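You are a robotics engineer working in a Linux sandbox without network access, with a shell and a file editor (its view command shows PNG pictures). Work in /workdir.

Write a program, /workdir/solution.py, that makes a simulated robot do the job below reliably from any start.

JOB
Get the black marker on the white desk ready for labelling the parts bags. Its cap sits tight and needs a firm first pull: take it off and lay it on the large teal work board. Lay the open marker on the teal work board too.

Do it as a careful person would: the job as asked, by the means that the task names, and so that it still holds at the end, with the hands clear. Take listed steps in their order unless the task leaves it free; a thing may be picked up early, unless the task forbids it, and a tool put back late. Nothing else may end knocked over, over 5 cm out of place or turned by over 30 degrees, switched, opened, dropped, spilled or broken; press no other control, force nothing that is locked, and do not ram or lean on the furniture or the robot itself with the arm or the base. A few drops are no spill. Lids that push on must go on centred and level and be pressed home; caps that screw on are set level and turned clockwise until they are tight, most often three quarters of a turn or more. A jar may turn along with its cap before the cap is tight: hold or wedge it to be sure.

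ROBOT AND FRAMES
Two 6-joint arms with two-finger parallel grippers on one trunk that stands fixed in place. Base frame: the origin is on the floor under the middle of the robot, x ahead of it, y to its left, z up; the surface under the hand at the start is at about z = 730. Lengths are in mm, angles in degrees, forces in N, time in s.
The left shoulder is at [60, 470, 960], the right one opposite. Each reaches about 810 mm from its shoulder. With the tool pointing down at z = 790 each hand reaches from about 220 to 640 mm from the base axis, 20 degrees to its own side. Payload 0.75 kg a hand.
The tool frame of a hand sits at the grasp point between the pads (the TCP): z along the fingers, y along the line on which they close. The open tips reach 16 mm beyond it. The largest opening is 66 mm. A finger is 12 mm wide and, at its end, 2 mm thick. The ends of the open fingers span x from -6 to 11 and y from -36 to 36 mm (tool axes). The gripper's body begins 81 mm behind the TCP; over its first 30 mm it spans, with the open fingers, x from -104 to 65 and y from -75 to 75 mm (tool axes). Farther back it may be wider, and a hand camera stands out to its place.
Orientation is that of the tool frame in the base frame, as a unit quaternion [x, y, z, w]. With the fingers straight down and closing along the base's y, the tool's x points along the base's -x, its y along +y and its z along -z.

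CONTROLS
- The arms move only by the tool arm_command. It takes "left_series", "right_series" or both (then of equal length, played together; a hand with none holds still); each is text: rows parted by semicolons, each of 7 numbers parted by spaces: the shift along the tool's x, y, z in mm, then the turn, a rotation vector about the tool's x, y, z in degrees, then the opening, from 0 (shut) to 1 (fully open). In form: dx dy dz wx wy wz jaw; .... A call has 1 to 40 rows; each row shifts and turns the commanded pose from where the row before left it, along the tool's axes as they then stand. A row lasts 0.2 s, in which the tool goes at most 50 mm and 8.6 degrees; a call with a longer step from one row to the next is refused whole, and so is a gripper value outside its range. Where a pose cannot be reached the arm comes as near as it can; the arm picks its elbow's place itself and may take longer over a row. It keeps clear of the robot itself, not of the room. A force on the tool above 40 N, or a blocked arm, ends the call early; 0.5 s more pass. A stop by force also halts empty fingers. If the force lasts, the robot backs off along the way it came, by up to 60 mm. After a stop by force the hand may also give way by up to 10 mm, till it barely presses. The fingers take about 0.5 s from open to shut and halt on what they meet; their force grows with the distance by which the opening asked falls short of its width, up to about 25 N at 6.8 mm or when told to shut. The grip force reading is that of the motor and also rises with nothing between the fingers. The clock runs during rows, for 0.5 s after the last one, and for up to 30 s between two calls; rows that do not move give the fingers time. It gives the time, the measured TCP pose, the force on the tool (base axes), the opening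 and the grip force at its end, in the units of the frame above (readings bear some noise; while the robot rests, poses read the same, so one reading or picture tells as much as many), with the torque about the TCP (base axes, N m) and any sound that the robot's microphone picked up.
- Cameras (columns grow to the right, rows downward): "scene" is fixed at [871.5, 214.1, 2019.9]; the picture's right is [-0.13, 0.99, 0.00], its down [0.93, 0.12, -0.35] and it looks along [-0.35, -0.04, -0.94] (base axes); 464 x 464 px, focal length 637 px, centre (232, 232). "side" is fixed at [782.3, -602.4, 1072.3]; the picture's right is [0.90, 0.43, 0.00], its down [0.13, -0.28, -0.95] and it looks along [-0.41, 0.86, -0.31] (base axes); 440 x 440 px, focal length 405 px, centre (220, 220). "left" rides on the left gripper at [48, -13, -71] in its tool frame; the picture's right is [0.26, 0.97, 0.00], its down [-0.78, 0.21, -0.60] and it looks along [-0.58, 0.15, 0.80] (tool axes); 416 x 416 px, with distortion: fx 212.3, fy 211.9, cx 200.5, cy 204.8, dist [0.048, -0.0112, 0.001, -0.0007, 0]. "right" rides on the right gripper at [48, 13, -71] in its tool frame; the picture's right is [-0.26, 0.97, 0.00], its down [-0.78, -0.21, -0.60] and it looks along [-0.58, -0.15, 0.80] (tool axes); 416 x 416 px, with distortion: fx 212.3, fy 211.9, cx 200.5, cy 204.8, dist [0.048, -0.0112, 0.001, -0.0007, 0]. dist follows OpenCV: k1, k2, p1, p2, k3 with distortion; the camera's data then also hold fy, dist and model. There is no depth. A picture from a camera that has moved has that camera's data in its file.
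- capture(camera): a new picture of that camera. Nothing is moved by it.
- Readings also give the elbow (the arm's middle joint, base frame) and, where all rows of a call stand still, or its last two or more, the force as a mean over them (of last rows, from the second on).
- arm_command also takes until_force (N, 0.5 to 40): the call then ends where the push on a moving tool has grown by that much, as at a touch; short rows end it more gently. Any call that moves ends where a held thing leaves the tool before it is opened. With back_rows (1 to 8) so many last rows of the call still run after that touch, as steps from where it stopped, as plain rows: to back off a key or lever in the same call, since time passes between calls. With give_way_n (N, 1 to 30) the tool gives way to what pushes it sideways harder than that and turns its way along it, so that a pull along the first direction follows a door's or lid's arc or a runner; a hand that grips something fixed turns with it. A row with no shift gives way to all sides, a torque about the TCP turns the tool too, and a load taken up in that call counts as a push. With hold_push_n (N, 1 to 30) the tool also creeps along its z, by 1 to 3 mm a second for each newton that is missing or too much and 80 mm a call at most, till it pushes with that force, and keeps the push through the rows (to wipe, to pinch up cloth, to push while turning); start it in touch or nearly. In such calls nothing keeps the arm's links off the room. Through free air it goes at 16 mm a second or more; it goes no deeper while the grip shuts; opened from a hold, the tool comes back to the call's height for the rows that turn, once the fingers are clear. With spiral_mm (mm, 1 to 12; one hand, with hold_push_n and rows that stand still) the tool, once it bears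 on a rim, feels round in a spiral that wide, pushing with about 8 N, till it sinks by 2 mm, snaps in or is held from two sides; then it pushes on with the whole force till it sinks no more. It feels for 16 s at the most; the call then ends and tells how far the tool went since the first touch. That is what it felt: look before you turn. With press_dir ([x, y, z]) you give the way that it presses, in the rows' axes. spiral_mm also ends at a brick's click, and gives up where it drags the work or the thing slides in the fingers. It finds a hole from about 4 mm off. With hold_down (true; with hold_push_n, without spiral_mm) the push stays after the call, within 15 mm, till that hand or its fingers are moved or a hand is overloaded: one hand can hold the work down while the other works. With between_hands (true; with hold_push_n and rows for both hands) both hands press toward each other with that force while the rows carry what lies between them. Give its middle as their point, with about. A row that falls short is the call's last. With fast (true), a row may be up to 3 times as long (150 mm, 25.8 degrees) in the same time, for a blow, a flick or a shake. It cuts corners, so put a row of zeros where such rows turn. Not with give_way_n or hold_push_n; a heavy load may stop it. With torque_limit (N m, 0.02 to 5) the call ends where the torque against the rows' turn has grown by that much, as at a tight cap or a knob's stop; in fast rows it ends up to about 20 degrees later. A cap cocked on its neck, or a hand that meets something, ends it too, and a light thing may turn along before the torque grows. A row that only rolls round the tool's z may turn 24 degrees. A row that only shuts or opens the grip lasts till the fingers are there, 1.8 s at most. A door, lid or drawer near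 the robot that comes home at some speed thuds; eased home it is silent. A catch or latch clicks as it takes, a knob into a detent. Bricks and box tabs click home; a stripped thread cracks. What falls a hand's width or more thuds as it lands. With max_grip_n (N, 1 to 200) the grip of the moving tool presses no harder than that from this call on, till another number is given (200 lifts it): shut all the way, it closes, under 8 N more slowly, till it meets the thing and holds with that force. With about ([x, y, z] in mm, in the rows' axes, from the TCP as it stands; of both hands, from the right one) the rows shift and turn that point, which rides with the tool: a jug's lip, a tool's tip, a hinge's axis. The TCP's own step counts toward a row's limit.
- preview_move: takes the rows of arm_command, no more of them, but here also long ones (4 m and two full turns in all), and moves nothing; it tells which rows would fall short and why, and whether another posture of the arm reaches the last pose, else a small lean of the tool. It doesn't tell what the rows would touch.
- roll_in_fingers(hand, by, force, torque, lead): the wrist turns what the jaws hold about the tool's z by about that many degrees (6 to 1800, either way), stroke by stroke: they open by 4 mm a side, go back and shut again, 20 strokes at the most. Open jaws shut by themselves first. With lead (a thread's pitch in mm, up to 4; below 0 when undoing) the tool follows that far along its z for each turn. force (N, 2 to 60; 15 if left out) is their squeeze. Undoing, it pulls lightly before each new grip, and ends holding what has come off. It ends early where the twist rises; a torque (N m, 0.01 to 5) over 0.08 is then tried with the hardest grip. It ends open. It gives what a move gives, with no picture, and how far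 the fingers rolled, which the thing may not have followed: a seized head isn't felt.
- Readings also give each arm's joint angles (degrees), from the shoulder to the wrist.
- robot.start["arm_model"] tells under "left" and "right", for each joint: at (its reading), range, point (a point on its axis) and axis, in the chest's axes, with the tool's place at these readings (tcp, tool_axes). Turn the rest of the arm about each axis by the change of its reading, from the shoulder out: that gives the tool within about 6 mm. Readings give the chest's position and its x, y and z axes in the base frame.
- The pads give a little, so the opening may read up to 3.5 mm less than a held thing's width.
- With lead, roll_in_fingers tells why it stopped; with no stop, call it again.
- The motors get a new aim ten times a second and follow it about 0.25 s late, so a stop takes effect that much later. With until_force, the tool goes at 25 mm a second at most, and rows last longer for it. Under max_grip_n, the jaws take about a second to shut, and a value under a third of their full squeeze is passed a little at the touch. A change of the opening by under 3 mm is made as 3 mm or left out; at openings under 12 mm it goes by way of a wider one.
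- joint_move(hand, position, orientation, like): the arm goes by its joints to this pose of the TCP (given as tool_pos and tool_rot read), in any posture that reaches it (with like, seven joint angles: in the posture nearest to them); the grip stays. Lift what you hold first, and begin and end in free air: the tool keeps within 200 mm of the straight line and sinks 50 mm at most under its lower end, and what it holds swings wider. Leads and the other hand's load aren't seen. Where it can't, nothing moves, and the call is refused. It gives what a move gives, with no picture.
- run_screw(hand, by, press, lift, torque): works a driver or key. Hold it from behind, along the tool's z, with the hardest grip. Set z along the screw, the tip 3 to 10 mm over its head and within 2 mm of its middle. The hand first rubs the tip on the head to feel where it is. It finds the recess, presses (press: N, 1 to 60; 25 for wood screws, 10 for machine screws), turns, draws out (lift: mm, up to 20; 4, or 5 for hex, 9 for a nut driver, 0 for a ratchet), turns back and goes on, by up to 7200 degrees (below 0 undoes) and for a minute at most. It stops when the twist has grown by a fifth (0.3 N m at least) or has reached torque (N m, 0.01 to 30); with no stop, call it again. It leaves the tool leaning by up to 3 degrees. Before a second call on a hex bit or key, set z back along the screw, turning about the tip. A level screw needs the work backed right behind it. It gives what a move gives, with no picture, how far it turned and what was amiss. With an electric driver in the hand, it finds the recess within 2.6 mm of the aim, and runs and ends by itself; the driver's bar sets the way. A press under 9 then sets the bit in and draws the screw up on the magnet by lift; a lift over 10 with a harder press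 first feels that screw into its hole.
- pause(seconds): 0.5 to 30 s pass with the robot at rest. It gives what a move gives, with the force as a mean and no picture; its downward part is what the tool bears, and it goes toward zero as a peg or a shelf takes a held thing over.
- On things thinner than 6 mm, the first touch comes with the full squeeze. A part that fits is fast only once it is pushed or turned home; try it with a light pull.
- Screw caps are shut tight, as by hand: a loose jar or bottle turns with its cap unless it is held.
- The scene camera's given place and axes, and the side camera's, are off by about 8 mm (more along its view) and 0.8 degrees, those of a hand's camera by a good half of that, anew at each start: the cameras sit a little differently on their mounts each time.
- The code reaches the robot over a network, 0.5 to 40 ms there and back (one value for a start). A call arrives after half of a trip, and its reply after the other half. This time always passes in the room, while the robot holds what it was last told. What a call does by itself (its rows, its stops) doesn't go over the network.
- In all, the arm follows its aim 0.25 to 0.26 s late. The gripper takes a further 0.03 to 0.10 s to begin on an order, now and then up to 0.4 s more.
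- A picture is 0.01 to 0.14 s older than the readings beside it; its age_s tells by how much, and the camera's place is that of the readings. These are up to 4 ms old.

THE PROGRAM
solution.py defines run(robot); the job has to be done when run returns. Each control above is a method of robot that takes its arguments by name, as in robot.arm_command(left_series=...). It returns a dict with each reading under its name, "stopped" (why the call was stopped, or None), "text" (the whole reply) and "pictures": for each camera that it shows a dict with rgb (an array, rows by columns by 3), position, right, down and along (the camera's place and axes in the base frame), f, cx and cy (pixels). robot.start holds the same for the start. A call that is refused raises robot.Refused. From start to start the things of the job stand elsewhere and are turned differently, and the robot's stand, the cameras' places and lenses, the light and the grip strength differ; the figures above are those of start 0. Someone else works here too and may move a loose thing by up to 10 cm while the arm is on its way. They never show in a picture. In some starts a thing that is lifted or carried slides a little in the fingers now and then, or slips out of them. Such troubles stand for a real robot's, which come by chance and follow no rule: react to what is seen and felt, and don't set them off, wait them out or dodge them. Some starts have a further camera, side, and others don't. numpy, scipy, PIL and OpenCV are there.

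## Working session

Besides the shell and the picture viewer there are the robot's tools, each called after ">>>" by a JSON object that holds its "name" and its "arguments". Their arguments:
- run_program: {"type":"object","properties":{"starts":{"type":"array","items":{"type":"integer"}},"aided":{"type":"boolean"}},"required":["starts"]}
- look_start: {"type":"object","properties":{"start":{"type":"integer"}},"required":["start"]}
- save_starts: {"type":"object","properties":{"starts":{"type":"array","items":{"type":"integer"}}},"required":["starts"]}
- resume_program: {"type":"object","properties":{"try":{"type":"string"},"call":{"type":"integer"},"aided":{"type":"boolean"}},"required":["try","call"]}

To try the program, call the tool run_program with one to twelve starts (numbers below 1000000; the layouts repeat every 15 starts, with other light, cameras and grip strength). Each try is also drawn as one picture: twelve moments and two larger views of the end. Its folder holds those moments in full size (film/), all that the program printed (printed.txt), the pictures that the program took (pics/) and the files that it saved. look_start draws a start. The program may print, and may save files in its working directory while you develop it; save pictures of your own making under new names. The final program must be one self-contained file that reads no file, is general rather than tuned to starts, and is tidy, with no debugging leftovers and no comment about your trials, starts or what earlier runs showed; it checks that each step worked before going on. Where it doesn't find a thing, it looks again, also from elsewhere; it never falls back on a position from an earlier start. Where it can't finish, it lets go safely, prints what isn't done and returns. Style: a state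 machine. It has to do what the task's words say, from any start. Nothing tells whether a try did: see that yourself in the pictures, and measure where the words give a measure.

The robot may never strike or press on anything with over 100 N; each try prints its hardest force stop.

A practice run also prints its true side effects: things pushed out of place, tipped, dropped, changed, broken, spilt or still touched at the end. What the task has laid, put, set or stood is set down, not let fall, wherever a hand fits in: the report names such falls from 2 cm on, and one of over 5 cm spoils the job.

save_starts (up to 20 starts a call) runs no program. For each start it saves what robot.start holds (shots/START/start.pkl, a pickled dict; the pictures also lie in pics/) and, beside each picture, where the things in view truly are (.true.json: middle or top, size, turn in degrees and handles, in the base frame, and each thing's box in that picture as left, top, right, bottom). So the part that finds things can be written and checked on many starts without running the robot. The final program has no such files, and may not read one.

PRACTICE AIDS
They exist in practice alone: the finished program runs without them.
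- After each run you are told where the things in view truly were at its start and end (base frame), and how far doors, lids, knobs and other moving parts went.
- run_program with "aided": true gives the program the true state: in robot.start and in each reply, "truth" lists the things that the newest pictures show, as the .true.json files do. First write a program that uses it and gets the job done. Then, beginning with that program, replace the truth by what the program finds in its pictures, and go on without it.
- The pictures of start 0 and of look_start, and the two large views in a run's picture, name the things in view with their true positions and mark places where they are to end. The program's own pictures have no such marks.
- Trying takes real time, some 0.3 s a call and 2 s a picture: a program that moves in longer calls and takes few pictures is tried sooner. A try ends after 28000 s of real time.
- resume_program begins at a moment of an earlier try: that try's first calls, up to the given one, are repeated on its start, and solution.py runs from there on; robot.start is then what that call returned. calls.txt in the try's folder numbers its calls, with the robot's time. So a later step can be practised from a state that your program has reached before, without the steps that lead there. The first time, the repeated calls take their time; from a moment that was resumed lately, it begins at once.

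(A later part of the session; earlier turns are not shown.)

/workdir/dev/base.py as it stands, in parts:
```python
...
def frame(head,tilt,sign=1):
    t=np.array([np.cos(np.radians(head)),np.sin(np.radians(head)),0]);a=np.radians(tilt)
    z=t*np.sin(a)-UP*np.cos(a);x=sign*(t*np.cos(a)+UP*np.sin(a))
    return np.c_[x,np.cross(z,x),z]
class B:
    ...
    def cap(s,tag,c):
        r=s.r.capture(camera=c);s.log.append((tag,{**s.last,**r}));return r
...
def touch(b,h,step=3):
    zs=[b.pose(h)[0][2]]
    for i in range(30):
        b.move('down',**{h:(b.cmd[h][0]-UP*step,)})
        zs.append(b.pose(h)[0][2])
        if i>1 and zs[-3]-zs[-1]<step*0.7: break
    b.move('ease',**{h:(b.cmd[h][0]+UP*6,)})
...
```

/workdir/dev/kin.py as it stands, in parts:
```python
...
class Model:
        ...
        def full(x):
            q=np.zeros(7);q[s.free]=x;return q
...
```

View /tmp/a.png

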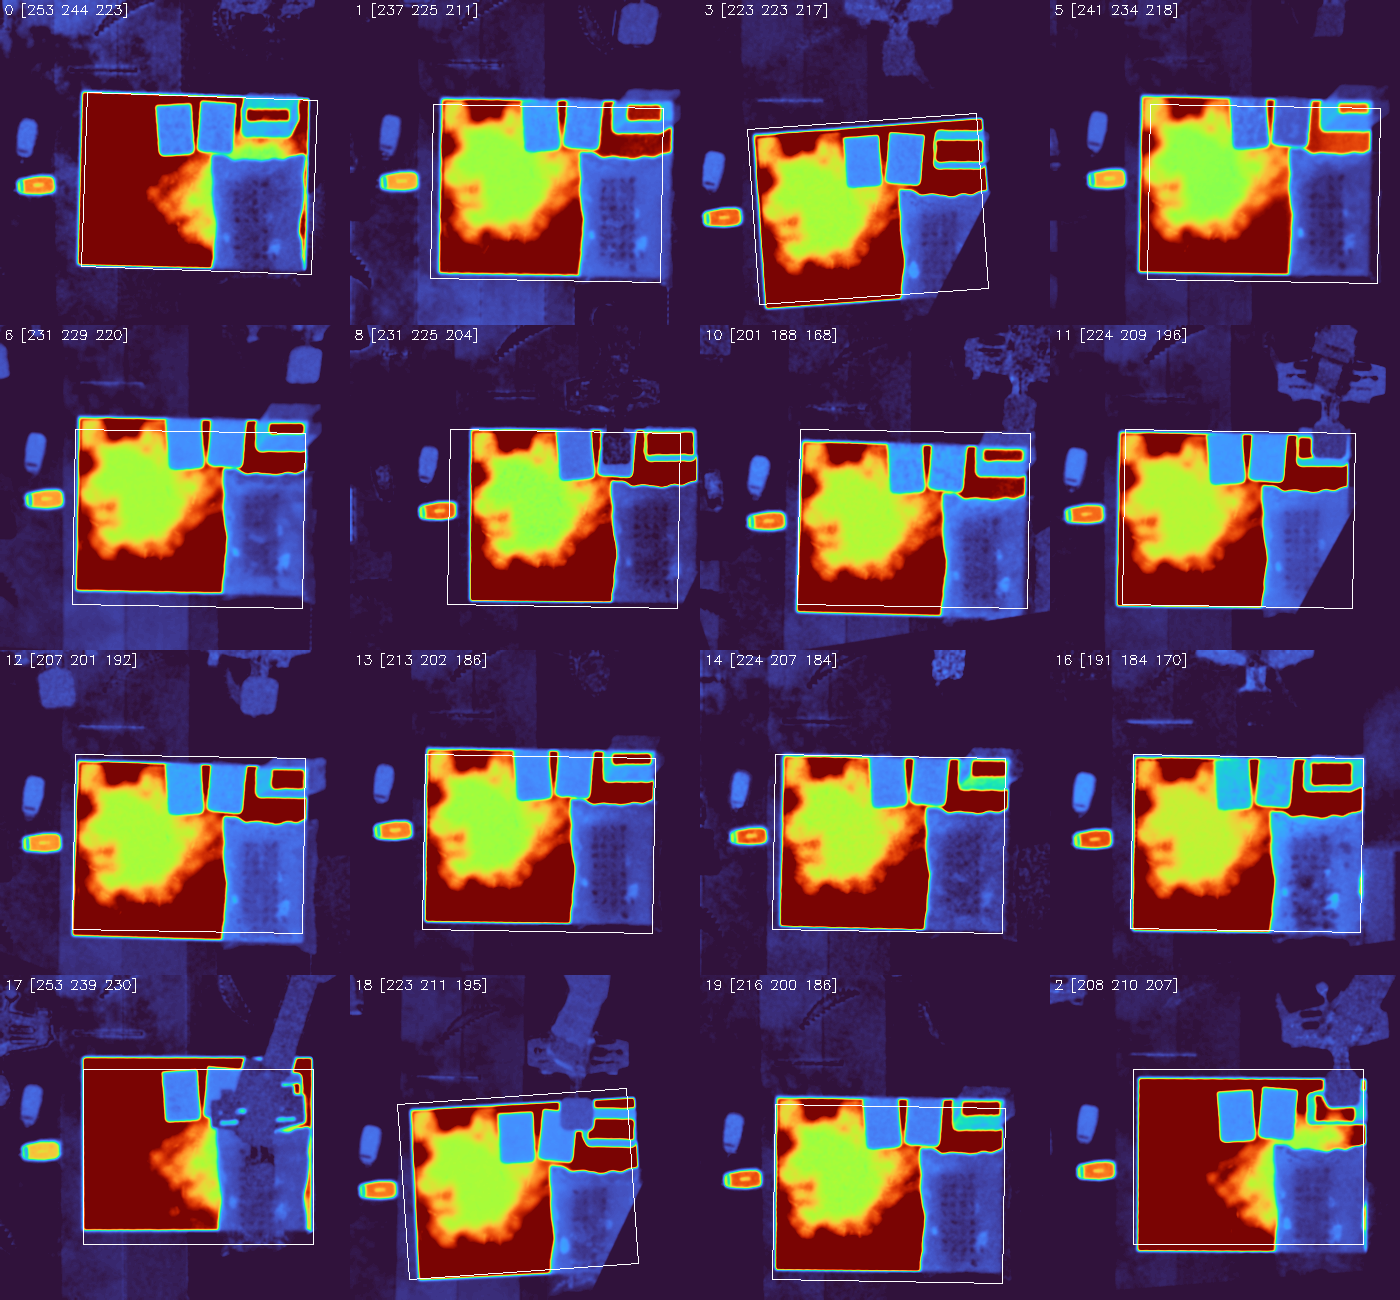

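```bash
mkdir -p /workdir/src; cd /workdir/src; cat > a_head.py <<'E'
"""Uncap the black marker, then lay the cap and the open marker on the teal work board.

One hand pins the barrel and the other the cap, both leaning apart so that each hand camera looks
straight down at its fingertips. The arms are soft and their readings are off by millimetres, so
hands are steered by their own cameras and heights are found by touch. The job is a state machine
(class Job); whatever fails leads back to setting things down and looking again.

Lengths are in mm and angles in degrees. A heading is a level direction, 0 ahead and 90 to the left.
"""
from collections import Counter
from dataclasses import dataclass

import cv2
import numpy as np
from scipy.spatial.transform import Rotation

UP = np.array([0.0, 0.0, 1.0])

# The things of the job
DESK_Z = 730.0
BOARD_THICKNESS = 12.0
AXIS_HEIGHT = 5.5           # of a lying marker or cap
LENGTH = {"capped marker": 137.0, "marker": 128.0, "cap": 30.0}

# The gripper, in its tool frame. The toe is the fingertips' lowest corner when the hand leans.
TOE = np.array([-1.0, 0.0, 16.0])
TIP_WIDTH = 9.6
TIP_THICKNESS = 2.9
FINGER_LOWER_EDGE = np.array([-0.185, 0.0, -1.0])
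FINGER_OUTER_EDGE = np.array([0.218, 0.384, -1.0])
MAX_OPENING = 66.0


def unit(heading):
    return np.array([np.cos(np.radians(heading)), np.sin(np.radians(heading))])


def heading_of(vector):
    return float(np.degrees(np.arctan2(vector[1], vector[0])))


def wrap(angle):
    return (angle + 180.0) % 360.0 - 180.0


def ramp(value, low, high):
    return np.clip((value - low) / (high - low), 0.0, 1.0)


def disc(diameter):
    size = int(diameter) | 1
    return cv2.getStructuringElement(cv2.MORPH_ELLIPSE, (size, size))
E
cat > b_vision.py <<'E'


# ---------------------------------------------------------------------------------- seeing

def tealness(colour):
    """How much bluer than red a white-balanced colour is: desk 0, bags 0.1, board over 0.24."""
    return (colour[..., 2] - colour[..., 0]) / (colour[..., 2] + colour[..., 0] + 0.05)


class Grid:
    """Level points about a centre; the first index runs along a heading, the second to its left."""

    def __init__(self, centre, half_length, half_width, step, heading=0.0):
        self.centre, self.step = np.asarray(centre, float), step
        self.axes = np.array([unit(heading), unit(heading + 90)])
        self.along = np.arange(-round(half_length / step), round(half_length / step) + 1) * step
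        self.across = np.arange(-round(half_width / step), round(half_width / step) + 1) * step
        local = np.stack(np.meshgrid(self.along, self.across, indexing="ij"), -1)
        self.xy = self.centre + local @ self.axes

    def read(self, image, xy):
        """The image's values at these places, with its border carried on outward."""
        local = (np.asarray(xy) - self.centre) @ self.axes.T
        index = np.rint((local - [self.along[0], self.across[0]]) / self.step).astype(int)
        index = np.clip(index, 0, np.array(image.shape[:2]) - 1)
        return image[index[..., 0], index[..., 1]]


class View:
    """A picture with its camera model."""

    def __init__(self, picture):
        self.rgb = np.asarray(picture["rgb"], np.float32)
        self.origin = np.array(picture["position"], float)
        self.axes = np.column_stack([picture["right"], picture["down"], picture["along"]])
        self.focal = np.array([picture["f"], picture.get("fy", picture["f"])])
        self.middle = np.array([picture["cx"], picture["cy"]])
        self.dist = np.asarray(picture.get("dist", np.zeros(5)), float)
        self.clear = np.ones(self.rgb.shape[:2], np.float32)
        self.white = self._desk_colour()

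    def _desk_colour(self):
        pixels = self.rgb[::4, ::4].reshape(-1, 3)
        pale = pixels[(tealness(pixels) < 0.08) & (pixels.min(1) > 100)]
        if len(pale) < 0.03 * len(pixels):
            return np.full(3, 230.0, np.float32)
        return np.median(pale[pale[:, 1] >= np.median(pale[:, 1])], 0)

    def project(self, points):
        ray = (points - self.origin) @ self.axes
        depth = np.maximum(ray[..., 2], 0.4 * np.hypot(ray[..., 0], ray[..., 1]) + 1e-6)
        x, y = ray[..., 0] / depth, ray[..., 1] / depth
        k1, k2, p1, p2, k3 = self.dist
        r2 = x * x + y * y
        gain = 1 + r2 * (k1 + r2 * (k2 + r2 * k3))
        bent = np.stack([x * gain + 2 * p1 * x * y + p2 * (r2 + 2 * x * x),
                         y * gain + 2 * p2 * x * y + p1 * (r2 + 2 * y * y)], -1)
        return bent * self.focal + self.middle

    def sample(self, xy, z):
        """White-balanced colours at these places on the level z, and which of them are in sight."""
        pixel = self.project(np.dstack([xy, np.full(xy.shape[:2], z)])).astype(np.float32)
        colour = cv2.remap(self.rgb, pixel, None, cv2.INTER_LINEAR) / self.white
        return colour, cv2.remap(self.clear, pixel, None, cv2.INTER_LINEAR) > 0.99

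    def hide(self, points):
        """Mark the outline of these points as blocking the view."""
        outline = cv2.convexHull(np.rint(self.project(points)).astype(np.int32))
        cv2.fillConvexPoly(self.clear, outline, 0.0)
        cv2.polylines(self.clear, [outline], True, 0.0, 7)


def finger_edges(side, opening, reach):
    """The three outline edges of one finger as (start, end) in the tool frame."""
    toe = TOE + [0, side * opening / 2, 0]
    upper = toe + [TIP_WIDTH, 0, 0]
    outer = upper + [0, side * TIP_THICKNESS, 0]
    return np.array([(upper, toe), (toe, toe + reach * FINGER_LOWER_EDGE),
                     (outer, outer + reach * FINGER_OUTER_EDGE * [1, side, 1])])


def camera_offset(view, position, axes, opening):
    """How far a hand camera sits from its given place (tool axes), from its view of the fingers.

    Returns the offset and the quality of the fit, from 0 to 1."""
    shade = np.log(cv2.GaussianBlur(view.rgb, (0, 0), 1.2).max(2) + 10)
    slope = np.dstack([cv2.Sobel(shade, -1, 1, 0), cv2.Sobel(shade, -1, 0, 1)]) / 8
    points, normals = [], []
    for side in (-1, 1):
        edges = position + finger_edges(side, opening, 26.0) @ axes.T
        inside = view.project(edges).mean((0, 1))
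        for start, end in edges:
            line = start + np.linspace(0.15, 0.85, 8)[:, None] * (end - start)
            first, last = view.project(line[[0, -1]])
            normal = unit(heading_of(last - first) + 90)
            points.extend(line)
            normals.extend([normal * np.sign((first - inside) @ normal)] * len(line))
    best, quality = np.zeros(3), 0.0
    for span, step in ((14.0, 1.0), (1.0, 0.25)):
        ticks = np.arange(-span, span + step / 2, step)
        offsets = best + np.stack(np.meshgrid(ticks, ticks, ticks), -1).reshape(-1, 3)
        pixel = view.project(np.array(points) - (offsets @ axes.T)[:, None]).astype(np.float32)
        outward = (cv2.remap(slope, pixel, None, cv2.INTER_LINEAR) * np.array(normals)).sum(-1)
        fit = np.tanh(outward / 0.12).mean(1)
        best, quality = offsets[fit.argmax()], float(fit.max())
    return best, quality


@dataclass
class Rod:
    """A thin black thing lying level: the marker, with or without its cap, or the cap."""
    ends: np.ndarray        # two places
    free: tuple             # whether each end is seen to end there
    end_widths: tuple
    width: float
    quality: float

    @property
    def centre(self):
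        return self.ends.mean(0)

    @property
    def length(self):
        return float(np.linalg.norm(self.ends[1] - self.ends[0]))

    @property
    def heading(self):
        return heading_of(self.ends[1] - self.ends[0])

    def flipped(self):
        return Rod(self.ends[::-1], self.free[::-1], self.end_widths[::-1], self.width, self.quality)

    def facing(self, heading):
        return self if abs(wrap(self.heading - heading)) <= 90 else self.flipped()

    def distance(self, xy):
        way = unit(self.heading)
        along = np.clip((xy - self.ends[0]) @ way, 0, self.length)
        return np.linalg.norm(xy - self.ends[0] - along[..., None] * way, axis=-1)


def blackness(view, grid, z):
    """How far each grid point is covered by something thin and black, its brightness, and sight."""
    colour, seen = view.sample(grid.xy, z)
    kernel = np.ones((int(24 / grid.step) | 1,) * 2, np.uint8)

    def ground(image):
        spread = cv2.dilate(np.where(seen, image, 0).astype(np.float32), kernel)
        return cv2.erode(np.where(seen, spread, 9).astype(np.float32), kernel)

    smooth = cv2.GaussianBlur(colour, (0, 0), 1.0 / grid.step)
    bright, teal = colour.max(2), tealness(smooth)
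    darker = ramp(1 - bright / (ground(smooth.max(2)) + 1e-3), 0.1, 0.6)
    teal_ground = ground(teal)
    on_board = ramp(teal_ground, 0.16, 0.24)
    greyer = ramp(1 - teal / np.maximum(teal_ground, 0.1), 0.15, 0.75)
    green = (smooth[..., 1] - smooth[..., [0, 2]].mean(2)) / (smooth[..., 1] + 0.1)
    on_desk = darker * (1 - ramp(green, 0.06, 0.12))
    cover = on_board * np.maximum(greyer, darker * (1 - ramp(teal, 0.5, 0.7))) + (1 - on_board) * on_desk
    return (cover * seen).astype(np.float32), bright, seen


def trace_rod(view, z, seed, heading):
    """Follow a black stripe from a point on it to both of its ends."""
    rod = None
    for limit in (14.0, 40.0, 170.0, 170.0):
        grid = Grid(seed, limit + 10, 24, 0.5, heading)
        cover, bright, seen = blackness(view, grid, z)
        cover = cv2.blur(cover, (1, 3))
        band = abs(grid.across) <= 10
        inner, across = cover[:, band], grid.across[band]
        solid = (inner[:, abs(across) <= 4].max(1) > 0.5) & (abs(grid.along) <= limit)
        solid = cv2.morphologyEx(solid.astype(np.uint8)[:, None], cv2.MORPH_CLOSE, np.ones((5, 1)))[:, 0]
        middle = len(solid) // 2
        if not solid[middle]:
            return None
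        first = middle - int(np.argmin(solid[middle::-1])) + 1
        last = middle + int(np.argmin(solid[middle:])) - 1
        span = slice(first, last + 1)
        filled = np.minimum(np.maximum.accumulate(inner[span], 1),
                            np.maximum.accumulate(inner[span, ::-1], 1)[:, ::-1])
        widths = filled.sum(1) * grid.step
        centres = filled @ across / np.maximum(filled.sum(1), 1e-3)
        along = grid.along[span]
        clean = (filled[:, [0, -1]].max(1) < 0.35) & seen[span][:, abs(grid.across) <= 8].all(1) & (widths > 5)
        if clean.sum() * grid.step < 12:
            return None
        good = clean
        for _ in range(3):
            slope, offset = np.polyfit(along[good], centres[good], 1)
            miss = abs(centres - offset - slope * along)
            good = clean & (miss <= max(0.8, np.median(miss[clean])))
        ends = np.array([seed + np.array([a, offset + slope * a]) @ grid.axes for a in along[[0, -1]]])
        core = abs(grid.across) <= 3
        shade = np.median(bright[span][:, core])
        beyond = [slice(max(first - 14, 0), first - 4), slice(last + 5, last + 15)]
        free = tuple(bool(seen[part][:, core].all() and np.median(bright[part][:, core]) > 1.3 * shade)
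                     for part in beyond)
        near_ends = [(gap > 3) & (gap < 22) for gap in (along - along[0], along[-1] - along)]
        quality = float(np.mean(clean & (miss < 1.6))) if shade < 0.5 else 0.0
        rod = Rod(ends, free, tuple(float(widths[part].mean()) for part in near_ends),
                  float(np.median(widths[clean])), quality)
        seed, heading = rod.centre, rod.heading
    return rod


def find_rods(view, z, centre, radius):
    """All straight black rods of about a marker's width within a radius of a place."""
    grid = Grid(centre, radius + 20, radius + 20, 2.0)
    cover = blackness(view, Grid(centre, radius + 20, radius + 20, 1.0), z)[0]
    cover = cv2.resize(cover, grid.xy.shape[1::-1], interpolation=cv2.INTER_AREA)
    patch = Grid((0, 0), 20, 20, grid.step).xy
    headings = np.arange(0, 180, 7.5)
    scores = []
    for heading in headings:
        along, across = patch @ unit(heading), patch @ unit(heading + 90)
        core, left, right = (
            cv2.filter2D(cover, -1, (mask / mask.sum()).astype(np.float32))
            for mask in (ramp(abs(across - shift), 4, 2) * ramp(abs(along), 14, 12) for shift in (0, 12, -12)))
        scores.append(core - np.maximum(left, right))
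    score, turn = np.max(scores, 0), np.argmax(scores, 0)
    score[np.linalg.norm(grid.xy - centre, axis=-1) > radius] = 0
    rods = []
    for _ in range(40):
        peak = np.unravel_index(score.argmax(), score.shape)
        if score[peak] < 0.45:
            break
        score[np.linalg.norm(grid.xy - grid.xy[peak], axis=-1) < 14] = 0
        rod = trace_rod(view, z, grid.xy[peak], headings[turn[peak]])
        if rod and rod.quality > 0.55 and 7 < rod.width < 16:
            score[rod.distance(grid.xy) < 10] = 0
            if all(other.distance(rod.centre) > 6 for other in rods):
                rods.append(rod)
    return rods
E
cd /workdir; cat > dev/vt.py <<'E'
import pickle,json,time,sys
exec(open('/workdir/src/a_head.py').read()+open('/workdir/src/b_vision.py').read())
np.set_printoptions(precision=1,suppress=True,linewidth=200)
def show(r): return f"[c={r.centre} h={r.heading:.1f} L={r.length:.1f} w={r.width:.1f} ew={np.array(r.end_widths)} free={r.free} q={r.quality:.2f}]"
def handview(r,h,off=None):
    v=View(r['pictures'][h]);p=np.array(r[h+'_tool_pos']);R=Rotation.from_quat(r[h+'_tool_rot']).as_matrix();w=r[h+'_width']
    if off is None: off,q=camera_offset(v,p,R,w)
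    v.origin=v.origin+R@off
    for s in(-1,1): v.hide(p+finger_edges(s,w,75).reshape(-1,3)@R.T)
    return v,off,p+R@TOE
if __name__=='__main__':
  for s in range(20):
    d=pickle.load(open(f'shots/{s}/start.pkl','rb'));t=time.time()
    v=View(d['pictures']['scene']);rods=find_rods(v,735.5,np.array([480,0.]),420)
    print(s,f'{time.time()-t:.1f}s',*[show(r) for r in rods if all(r.free)],len(rods))
  L=pickle.load(open('runs/003_start6/log.pkl','rb'));off={};ims=[]
  for t,r in L[1:]:
    for h in r.get('pictures',{}):
        if h in('left','right'):
            v,off[h],toe=handview(r,h,off.get(h));rods=find_rods(v,735.5,toe[:2],150)
            print(t,h,toe,off[h],*[show(x) for x in rods])
            im=(v.rgb*(.5+.5*v.clear[...,None])+(1-v.clear[...,None])*[80,0,0]).astype(np.uint8)[...,::-1].copy()
            for x in rods:
                u=v.project(np.c_[x.ends,[735.5]*2]).astype(int);cv2.line(im,tuple(u[0]),tuple(u[1]),(0,255,0),1)
            ims.append(cv2.resize(im,(330,330)))
  cv2.imwrite('/tmp/a.png',np.vstack([np.hstack(ims[i:i+4]) for i in range(0,12,4)]))
E
python3 dev/vt.py
```

```text
0 1.7s [c=[386.2   4.7] h=89.3 L=137.5 w=9.7 ew=[ 9.3 11.5] free=(True, True) q=1.00] [c=[ 126.8 -266.6] h=49.8 L=86.5 w=12.5 ew=[ 8.6 15.1] free=(True, True) q=0.60] [c=[ 173.9 -169.7] h=88.2 L=51.0 w=7.8 ew=[7.7 7.6] free=(True, True) q=0.80] [c=[279.3 354.7] h=4.6 L=54.0 w=9.5 ew=[ 9.4 10.6] free=(True, True) q=0.83] 7
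1 1.6s [c=[374.8  33.3] h=89.3 L=138.5 w=10.3 ew=[10.3 12.4] free=(True, True) q=0.99] [c=[183.1 306.5] h=87.3 L=63.0 w=9.1 ew=[9.  7.7] free=(True, True) q=0.98] [c=[131.5 -17.5] h=91.3 L=50.5 w=7.4 ew=[6.  7.7] free=(True, True) q=0.78] [c=[ 86.5 -68.5] h=47.5 L=36.5 w=9.5 ew=[ 8.  10.8] free=(True, True) q=0.92] [c=[ 171.2 -112.2] h=25.9 L=34.5 w=9.3 ew=[9.8 9.2] free=(True, True) q=0.81] [c=[287.2 336.3] h=167.9 L=73.6 w=8.0 ew=[10.5  7.8] free=(True, True) q=0.70] 7
2 1.7s [c=[ 280.1 -188.8] h=89.2 L=59.0 w=8.6 ew=[9.1 8.3] free=(True, True) q=0.96] [c=[407.9  25.8] h=89.2 L=136.0 w=9.1 ew=[ 9.  10.3] free=(True, True) q=1.00] [c=[371.1 318.2] h=92.8 L=60.0 w=8.7 ew=[8.1 9.2] free=(True, True) q=0.93] [c=[ 272.6 -291.2] h=52.9 L=45.0 w=15.3 ew=[17.5 14.8] free=(True, True) q=0.79] [c=[340.2 357. ] h=151.7 L=41.0 w=12.5 ew=[13.5 10.4] free=(True, True) q=0.95] [c=[ 305.2 -147. ] h=90.0 L=30.0 w=7.2 ew=[7.3 7.7] free=(True, True) q=0.95] [c=[424.3 377.9] h=7.8 L=47.5 w=11.7 ew=[15.1  7.8] free=(True, True) q=0.78] [c=[ 384.5 -225.4] h=7.0 L=58.0 w=7.6 ew=[7.6 6.8] free=(True, True) q=0.74] 10
3 1.7s [c=[449.1 -22.5] h=89.5 L=139.0 w=10.0 ew=[ 9.8 11.3] free=(True, True) q=0.99] [c=[261.4 138.3] h=89.9 L=55.5 w=9.0 ew=[9.  8.3] free=(True, True) q=0.85] [c=[238.6 198.4] h=152.4 L=45.0 w=14.1 ew=[16.2 10.3] free=(True, True) q=0.85] [c=[260.6 252. ] h=91.6 L=57.5 w=8.6 ew=[9.  8.2] free=(True, True) q=0.96] [c=[239.3 114.3] h=92.1 L=58.0 w=8.0 ew=[4.3 8. ] free=(True, True) q=0.65] [c=[ 203.8 -319.5] h=93.3 L=55.0 w=8.3 ew=[10.1 10.3] free=(True, True) q=0.62] [c=[238.3 255. ] h=91.5 L=63.0 w=7.3 ew=[12.3  6.7] free=(True, True) q=0.61] [c=[ 172.4 -204.5] h=93.6 L=65.0 w=8.7 ew=[7.9 8.6] free=(True, True) q=0.95] [c=[ 195.1 -204. ] h=94.5 L=58.0 w=9.2 ew=[ 9.5 10.1] free=(True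, True) q=0.87] 10
4 1.7s [c=[437.2  -4.7] h=89.7 L=137.0 w=8.9 ew=[ 8.8 10.4] free=(True, True) q=0.99] [c=[ 239.7 -251. ] h=41.6 L=50.5 w=12.3 ew=[10.8 14.5] free=(True, True) q=0.84] [c=[356.6 322.5] h=88.6 L=52.0 w=7.5 ew=[7.4 7.7] free=(True, True) q=0.97] [c=[401.5 394.3] h=0.2 L=41.0 w=11.8 ew=[11.3 12.4] free=(True, True) q=0.94] [c=[ 271.7 -279.5] h=85.3 L=68.0 w=7.0 ew=[7.3 8.7] free=(True, True) q=0.77] [c=[331.4 317.2] h=102.6 L=49.0 w=8.2 ew=[ 8.2 14.4] free=(True, True) q=0.63] [c=[312.4 362.2] h=158.3 L=45.5 w=12.7 ew=[13.4  9.6] free=(True, True) q=0.85] [c=[382.8 298.3] h=89.8 L=23.0 w=14.4 ew=[14.6 14.7] free=(True, True) q=0.98] [c=[398.  373.3] h=3.5 L=35.0 w=11.8 ew=[13.2 10.3] free=(True, True) q=0.94] 13
5 1.6s [c=[368.7  49.5] h=89.0 L=139.0 w=9.8 ew=[ 9.7 11.8] free=(True, True) q=1.00] [c=[165.9  10.5] h=85.6 L=29.0 w=7.2 ew=[7.3 7.4] free=(True, True) q=0.92] [c=[77.4 -9.8] h=37.4 L=34.5 w=12.9 ew=[18.4 13.6] free=(True, True) q=0.56] [c=[132.  -35.3] h=40.5 L=46.0 w=10.1 ew=[9.6 7.2] free=(True, True) q=0.63] [c=[189.2 -63.9] h=4.0 L=28.0 w=10.0 ew=[10.3  9.7] free=(True, True) q=0.96] [c=[174.1 -91.9] h=28.7 L=32.0 w=7.5 ew=[9.  8.3] free=(True, True) q=0.55] 9
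6 1.6s [c=[361.2  22.3] h=89.3 L=137.0 w=10.1 ew=[10.4 12. ] free=(True, True) q=1.00] [c=[ 222.7 -271.5] h=90.1 L=55.0 w=7.2 ew=[7.3 8.4] free=(True, True) q=0.70] [c=[ 183.9 -250.3] h=41.9 L=41.5 w=11.2 ew=[11.9  9.6] free=(True, True) q=1.00] [c=[ 138.7 -206.1] h=39.8 L=42.5 w=13.9 ew=[14.9 13.2] free=(True, True) q=0.62] 6
7 1.3s [c=[435.7  13. ] h=89.2 L=135.5 w=9.0 ew=[ 9.  11.7] free=(True, True) q=0.99] [c=[153.2 214.6] h=89.1 L=42.1 w=9.5 ew=[10.9  6.1] free=(True, True) q=0.71] [c=[124.6 247.2] h=95.8 L=60.5 w=8.5 ew=[8.9 8.1] free=(True, True) q=0.98] [c=[ 219.4 -320.3] h=29.7 L=16.0 w=7.6 ew=[7.3 7.4] free=(True, True) q=0.85] 6
8 1.8s [c=[387.2 103.7] h=90.0 L=137.5 w=10.0 ew=[ 9.7 11. ] free=(True, True) q=0.98] [c=[ 165.9 -144.3] h=92.5 L=50.5 w=8.3 ew=[8.8 8.3] free=(True, True) q=0.96] [c=[403.4 272. ] h=92.7 L=37.0 w=7.6 ew=[7.7 9.4] free=(True, True) q=0.71] [c=[399.8 379.3] h=94.4 L=49.0 w=7.4 ew=[8.7 6.6] free=(True, True) q=0.95] [c=[386.5 288. ] h=167.2 L=28.5 w=14.6 ew=[13.9 14.7] free=(True, True) q=0.91] [c=[425.3 338.4] h=1.1 L=72.0 w=15.2 ew=[14.6 15.7] free=(True, True) q=0.70] [c=[ 102.9 -207.9] h=61.4 L=38.0 w=14.6 ew=[14.7 15.2] free=(True, True) q=0.62] 11
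9 1.6s [c=[378.   22.3] h=88.0 L=138.0 w=9.7 ew=[ 9.1 11. ] free=(True, True) q=1.00] [c=[289.8 268.2] h=90.3 L=60.5 w=10.1 ew=[ 9.9 10.3] free=(True, True) q=0.90] [c=[ 223.9 -116. ] h=90.3 L=57.0 w=9.1 ew=[9.6 8.7] free=(True, True) q=0.98] [c=[ 223.  -219.8] h=89.4 L=78.0 w=8.7 ew=[ 8.5 15.5] free=(True, True) q=0.56] [c=[251.4 -84.2] h=87.8 L=28.0 w=13.8 ew=[13.9 14.6] free=(True, True) q=0.79] [c=[318.3 245. ] h=86.9 L=28.0 w=11.3 ew=[13.1 11.7] free=(True, True) q=0.91] 8
10 1.6s [c=[412.9  68.5] h=88.6 L=135.0 w=9.1 ew=[ 9.2 11.1] free=(True, True) q=0.97] [c=[ 116.2 -201.6] h=48.7 L=75.0 w=12.7 ew=[ 4.4 14.5] free=(True, True) q=0.68] [c=[320.3 379. ] h=86.7 L=56.0 w=7.4 ew=[7.2 7.3] free=(True, True) q=0.96] 4
11 1.7s [c=[392.4   3.8] h=89.1 L=140.0 w=10.0 ew=[ 9.7 11.3] free=(True, True) q=0.99] [c=[ 136.  -184.5] h=90.2 L=56.0 w=8.7 ew=[9.  8.2] free=(True, True) q=0.97] [c=[371.4 301.2] h=88.8 L=50.5 w=8.9 ew=[8.9 8.8] free=(True, True) q=0.98] [c=[ 113.4 -183.7] h=89.0 L=64.0 w=7.9 ew=[7.9 7.7] free=(True, True) q=0.96] [c=[374.6 422.2] h=89.5 L=54.0 w=8.5 ew=[9.  8.2] free=(True, True) q=0.94] [c=[399.9 290.8] h=84.9 L=26.0 w=9.8 ew=[10.   9.7] free=(True, True) q=0.92] [c=[ 171.7 -287. ] h=5.4 L=21.0 w=13.0 ew=[12.  12.9] free=(True, True) q=0.79] 10
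12 1.7s [c=[400.4  21.8] h=88.5 L=139.0 w=10.1 ew=[10.1 11.5] free=(True, True) q=0.99] [c=[194.3 -30.2] h=95.5 L=49.0 w=8.5 ew=[8.  8.8] free=(True, True) q=0.88] [c=[218.6 -38.6] h=96.6 L=58.5 w=7.3 ew=[6.9 8. ] free=(True, True) q=0.96] [c=[211.8 250.7] h=89.0 L=57.0 w=9.3 ew=[ 8.5 11.6] free=(True, True) q=0.67] [c=[ 186.7 -111.5] h=41.9 L=55.5 w=11.0 ew=[ 6.3 10.7] free=(True, True) q=0.73] [c=[235.4 255.3] h=87.1 L=58.0 w=7.7 ew=[8.5 7.5] free=(True, True) q=0.79] [c=[ 208.4 -162.5] h=95.5 L=60.0 w=7.8 ew=[5.8 9.9] free=(True, True) q=0.73] [c=[ 266.2 -107.4] h=5.2 L=41.0 w=14.9 ew=[15.6 14.5] free=(True, True) q=0.95] [c=[167.2 298.8] h=139.1 L=44.0 w=15.3 ew=[15.2 15.1] free=(True, True) q=0.94] [c=[277.7 335.8] h=179.4 L=46.0 w=10.7 ew=[12.1 10.1] free=(True, True) q=0.69] 12
13 1.3s [c=[375.8  17.7] h=89.7 L=138.0 w=10.3 ew=[10.  12.1] free=(True, True) q=0.99] [c=[ 188.1 -248.2] h=6.0 L=71.0 w=7.7 ew=[7.2 6.4] free=(True, True) q=0.82] 5
14 1.5s [c=[389.6  30.8] h=89.2 L=135.0 w=9.7 ew=[ 9.2 10.8] free=(True, True) q=1.00] [c=[142.3 -27. ] h=86.2 L=50.0 w=7.6 ew=[7.7 7.6] free=(True, True) q=0.96] [c=[171.7 216. ] h=90.1 L=23.0 w=7.5 ew=[7.4 7.5] free=(True, True) q=0.83] [c=[ 591.6 -206.3] h=95.4 L=25.0 w=11.9 ew=[12.3 12.3] free=(True, True) q=0.61] [c=[ 563.2 -120.4] h=125.4 L=24.0 w=8.5 ew=[7.6 7.9] free=(True, True) q=0.71] 7
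15 1.4s [c=[397.4  32.3] h=89.1 L=136.0 w=9.8 ew=[ 9.7 11.3] free=(True, True) q=1.00] [c=[280.3 274.6] h=92.4 L=16.5 w=7.6 ew=[7.4 7.3] free=(True, True) q=0.91] 4
16 1.7s [c=[394.4  18.8] h=89.5 L=137.5 w=8.2 ew=[7.3 9.3] free=(True, True) q=0.99] [c=[230.4 223.1] h=150.2 L=49.5 w=15.7 ew=[16.1 12. ] free=(True, True) q=0.80] [c=[249.5 273. ] h=90.3 L=62.0 w=8.0 ew=[8.1 7.6] free=(True, True) q=0.96] [c=[221.6 132.7] h=90.3 L=44.0 w=7.5 ew=[7.  7.7] free=(True, True) q=0.82] [c=[172.9 -70.5] h=91.8 L=55.0 w=7.4 ew=[7.8 7.1] free=(True, True) q=0.94] 9
17 1.4s [c=[366.7  14.3] h=89.2 L=139.0 w=9.7 ew=[ 9.4 11.1] free=(True, True) q=0.99] [c=[ 265.4 -330.6] h=56.9 L=89.0 w=13.1 ew=[11.2 14.5] free=(True, True) q=0.64] [c=[ 475.7 -187.4] h=8.6 L=56.5 w=10.8 ew=[ 9.1 11.7] free=(True, True) q=0.61] 5
18 1.7s [c=[450.8  -8.7] h=88.5 L=136.0 w=9.0 ew=[ 9.  10.5] free=(True, True) q=0.99] [c=[420.2 192.2] h=88.7 L=38.5 w=7.8 ew=[7.8 8. ] free=(True, True) q=0.95] [c=[422.  309.5] h=90.1 L=56.0 w=7.3 ew=[8.6 6.6] free=(True, True) q=0.90] [c=[ 229.7 -327.5] h=44.8 L=39.0 w=14.8 ew=[13.8 15.6] free=(True, True) q=0.95] [c=[ 272.  -373.6] h=47.2 L=43.5 w=14.2 ew=[15.4 12.8] free=(True, True) q=0.68] [c=[472.3 263.7] h=-1.0 L=42.5 w=11.2 ew=[10.6 15.7] free=(True, True) q=0.80] 8
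19 1.3s [c=[422.3  16.5] h=89.7 L=137.5 w=10.4 ew=[ 9.7 12.1] free=(True, True) q=0.99] [c=[113.1 143.3] h=92.0 L=61.5 w=9.4 ew=[9.3 9.5] free=(True, True) q=0.97] 4
a right [395.6 -14.5 892. ] [1.  2.2 1.8] [c=[391.2  27.6] h=87.5 L=140.0 w=10.0 ew=[10.  11.5] free=(True, True) q=0.99]
a left [394.9 184.5 889.1] [-1.8 -1.   5.5] [c=[377.9  44.4] h=85.9 L=115.0 w=8.8 ew=[ 8.5 10.3] free=(False, True) q=0.95]
c right [390.5 -14.  763.5] [1.  2.2 1.8] [c=[390.9  19.3] h=87.7 L=136.0 w=10.2 ew=[10.2 11.7] free=(True, False) q=0.97]
e right [388.8 -14.2 731.7] [1.  2.2 1.8] [c=[390.3   6.5] h=87.8 L=111.5 w=10.3 ew=[10.2 10.5] free=(True, False) q=0.97] [c=[312.3  15. ] h=138.4 L=32.5 w=11.1 ew=[10.4 12.9] free=(True, False) q=0.74]
f right [387.6 -14.  731.8] [1.  2.2 1.8] [c=[386.9   7. ] h=89.4 L=112.5 w=10.3 ew=[ 3.6 10.6] free=(False, False) q=0.56] [c=[311.9  15.2] h=138.5 L=33.5 w=11.1 ew=[10.3 13.6] free=(True, False) q=0.69]
g left [389.3 115.4 804.7] [-1.8 -1.   5.5] [c=[375.9  37.9] h=87.2 L=108.0 w=9.3 ew=[17.5 10.4] free=(False, True) q=0.87]
g left [391.3  71.2 755.3] [-1.8 -1.   5.5] [c=[378.4  31.8] h=87.4 L=112.0 w=9.5 ew=[18.6 10.9] free=(False, True) q=0.83]
e left [392.2  68.8 735.1] [-1.8 -1.   5.5] [c=[379.4  37.1] h=87.2 L=98.5 w=9.5 ew=[11.8 10. ] free=(False, True) q=0.69]
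f left [390.2  67.7 736.5] [-1.8 -1.   5.5] [c=[381.8  22.9] h=85.7 L=70.0 w=9.3 ew=[10.5  9.5] free=(False, False) q=0.91]
f left [388.   71.5 746.8] [-1.8 -1.   5.5] [c=[375.2  22.7] h=86.4 L=78.5 w=9.9 ew=[10.2 10.4] free=(False, False) q=0.91]
f right [386.4 -18.9 738.8] [1.  2.2 1.8] [c=[385.5  26.6] h=88.6 L=73.0 w=11.1 ew=[10.5 11.4] free=(False, False) q=0.91] [c=[308.3  18. ] h=139.7 L=41.5 w=11.7 ew=[10.5 15.6] free=(True, False) q=0.68]
f left [387.7 124.9 749.8] [-1.8 -1.   5.5]
f right [382.8 -71.9 741.7] [1.  2.2 1.8] [c=[380.8 -25.1] h=89.1 L=74.0 w=11.3 ew=[10.6 11.4] free=(False, False) q=0.92] [c=[314.1  11.2] h=138.7 L=31.0 w=10.8 ew=[10.  11.6] free=(True, False) q=0.71]
```

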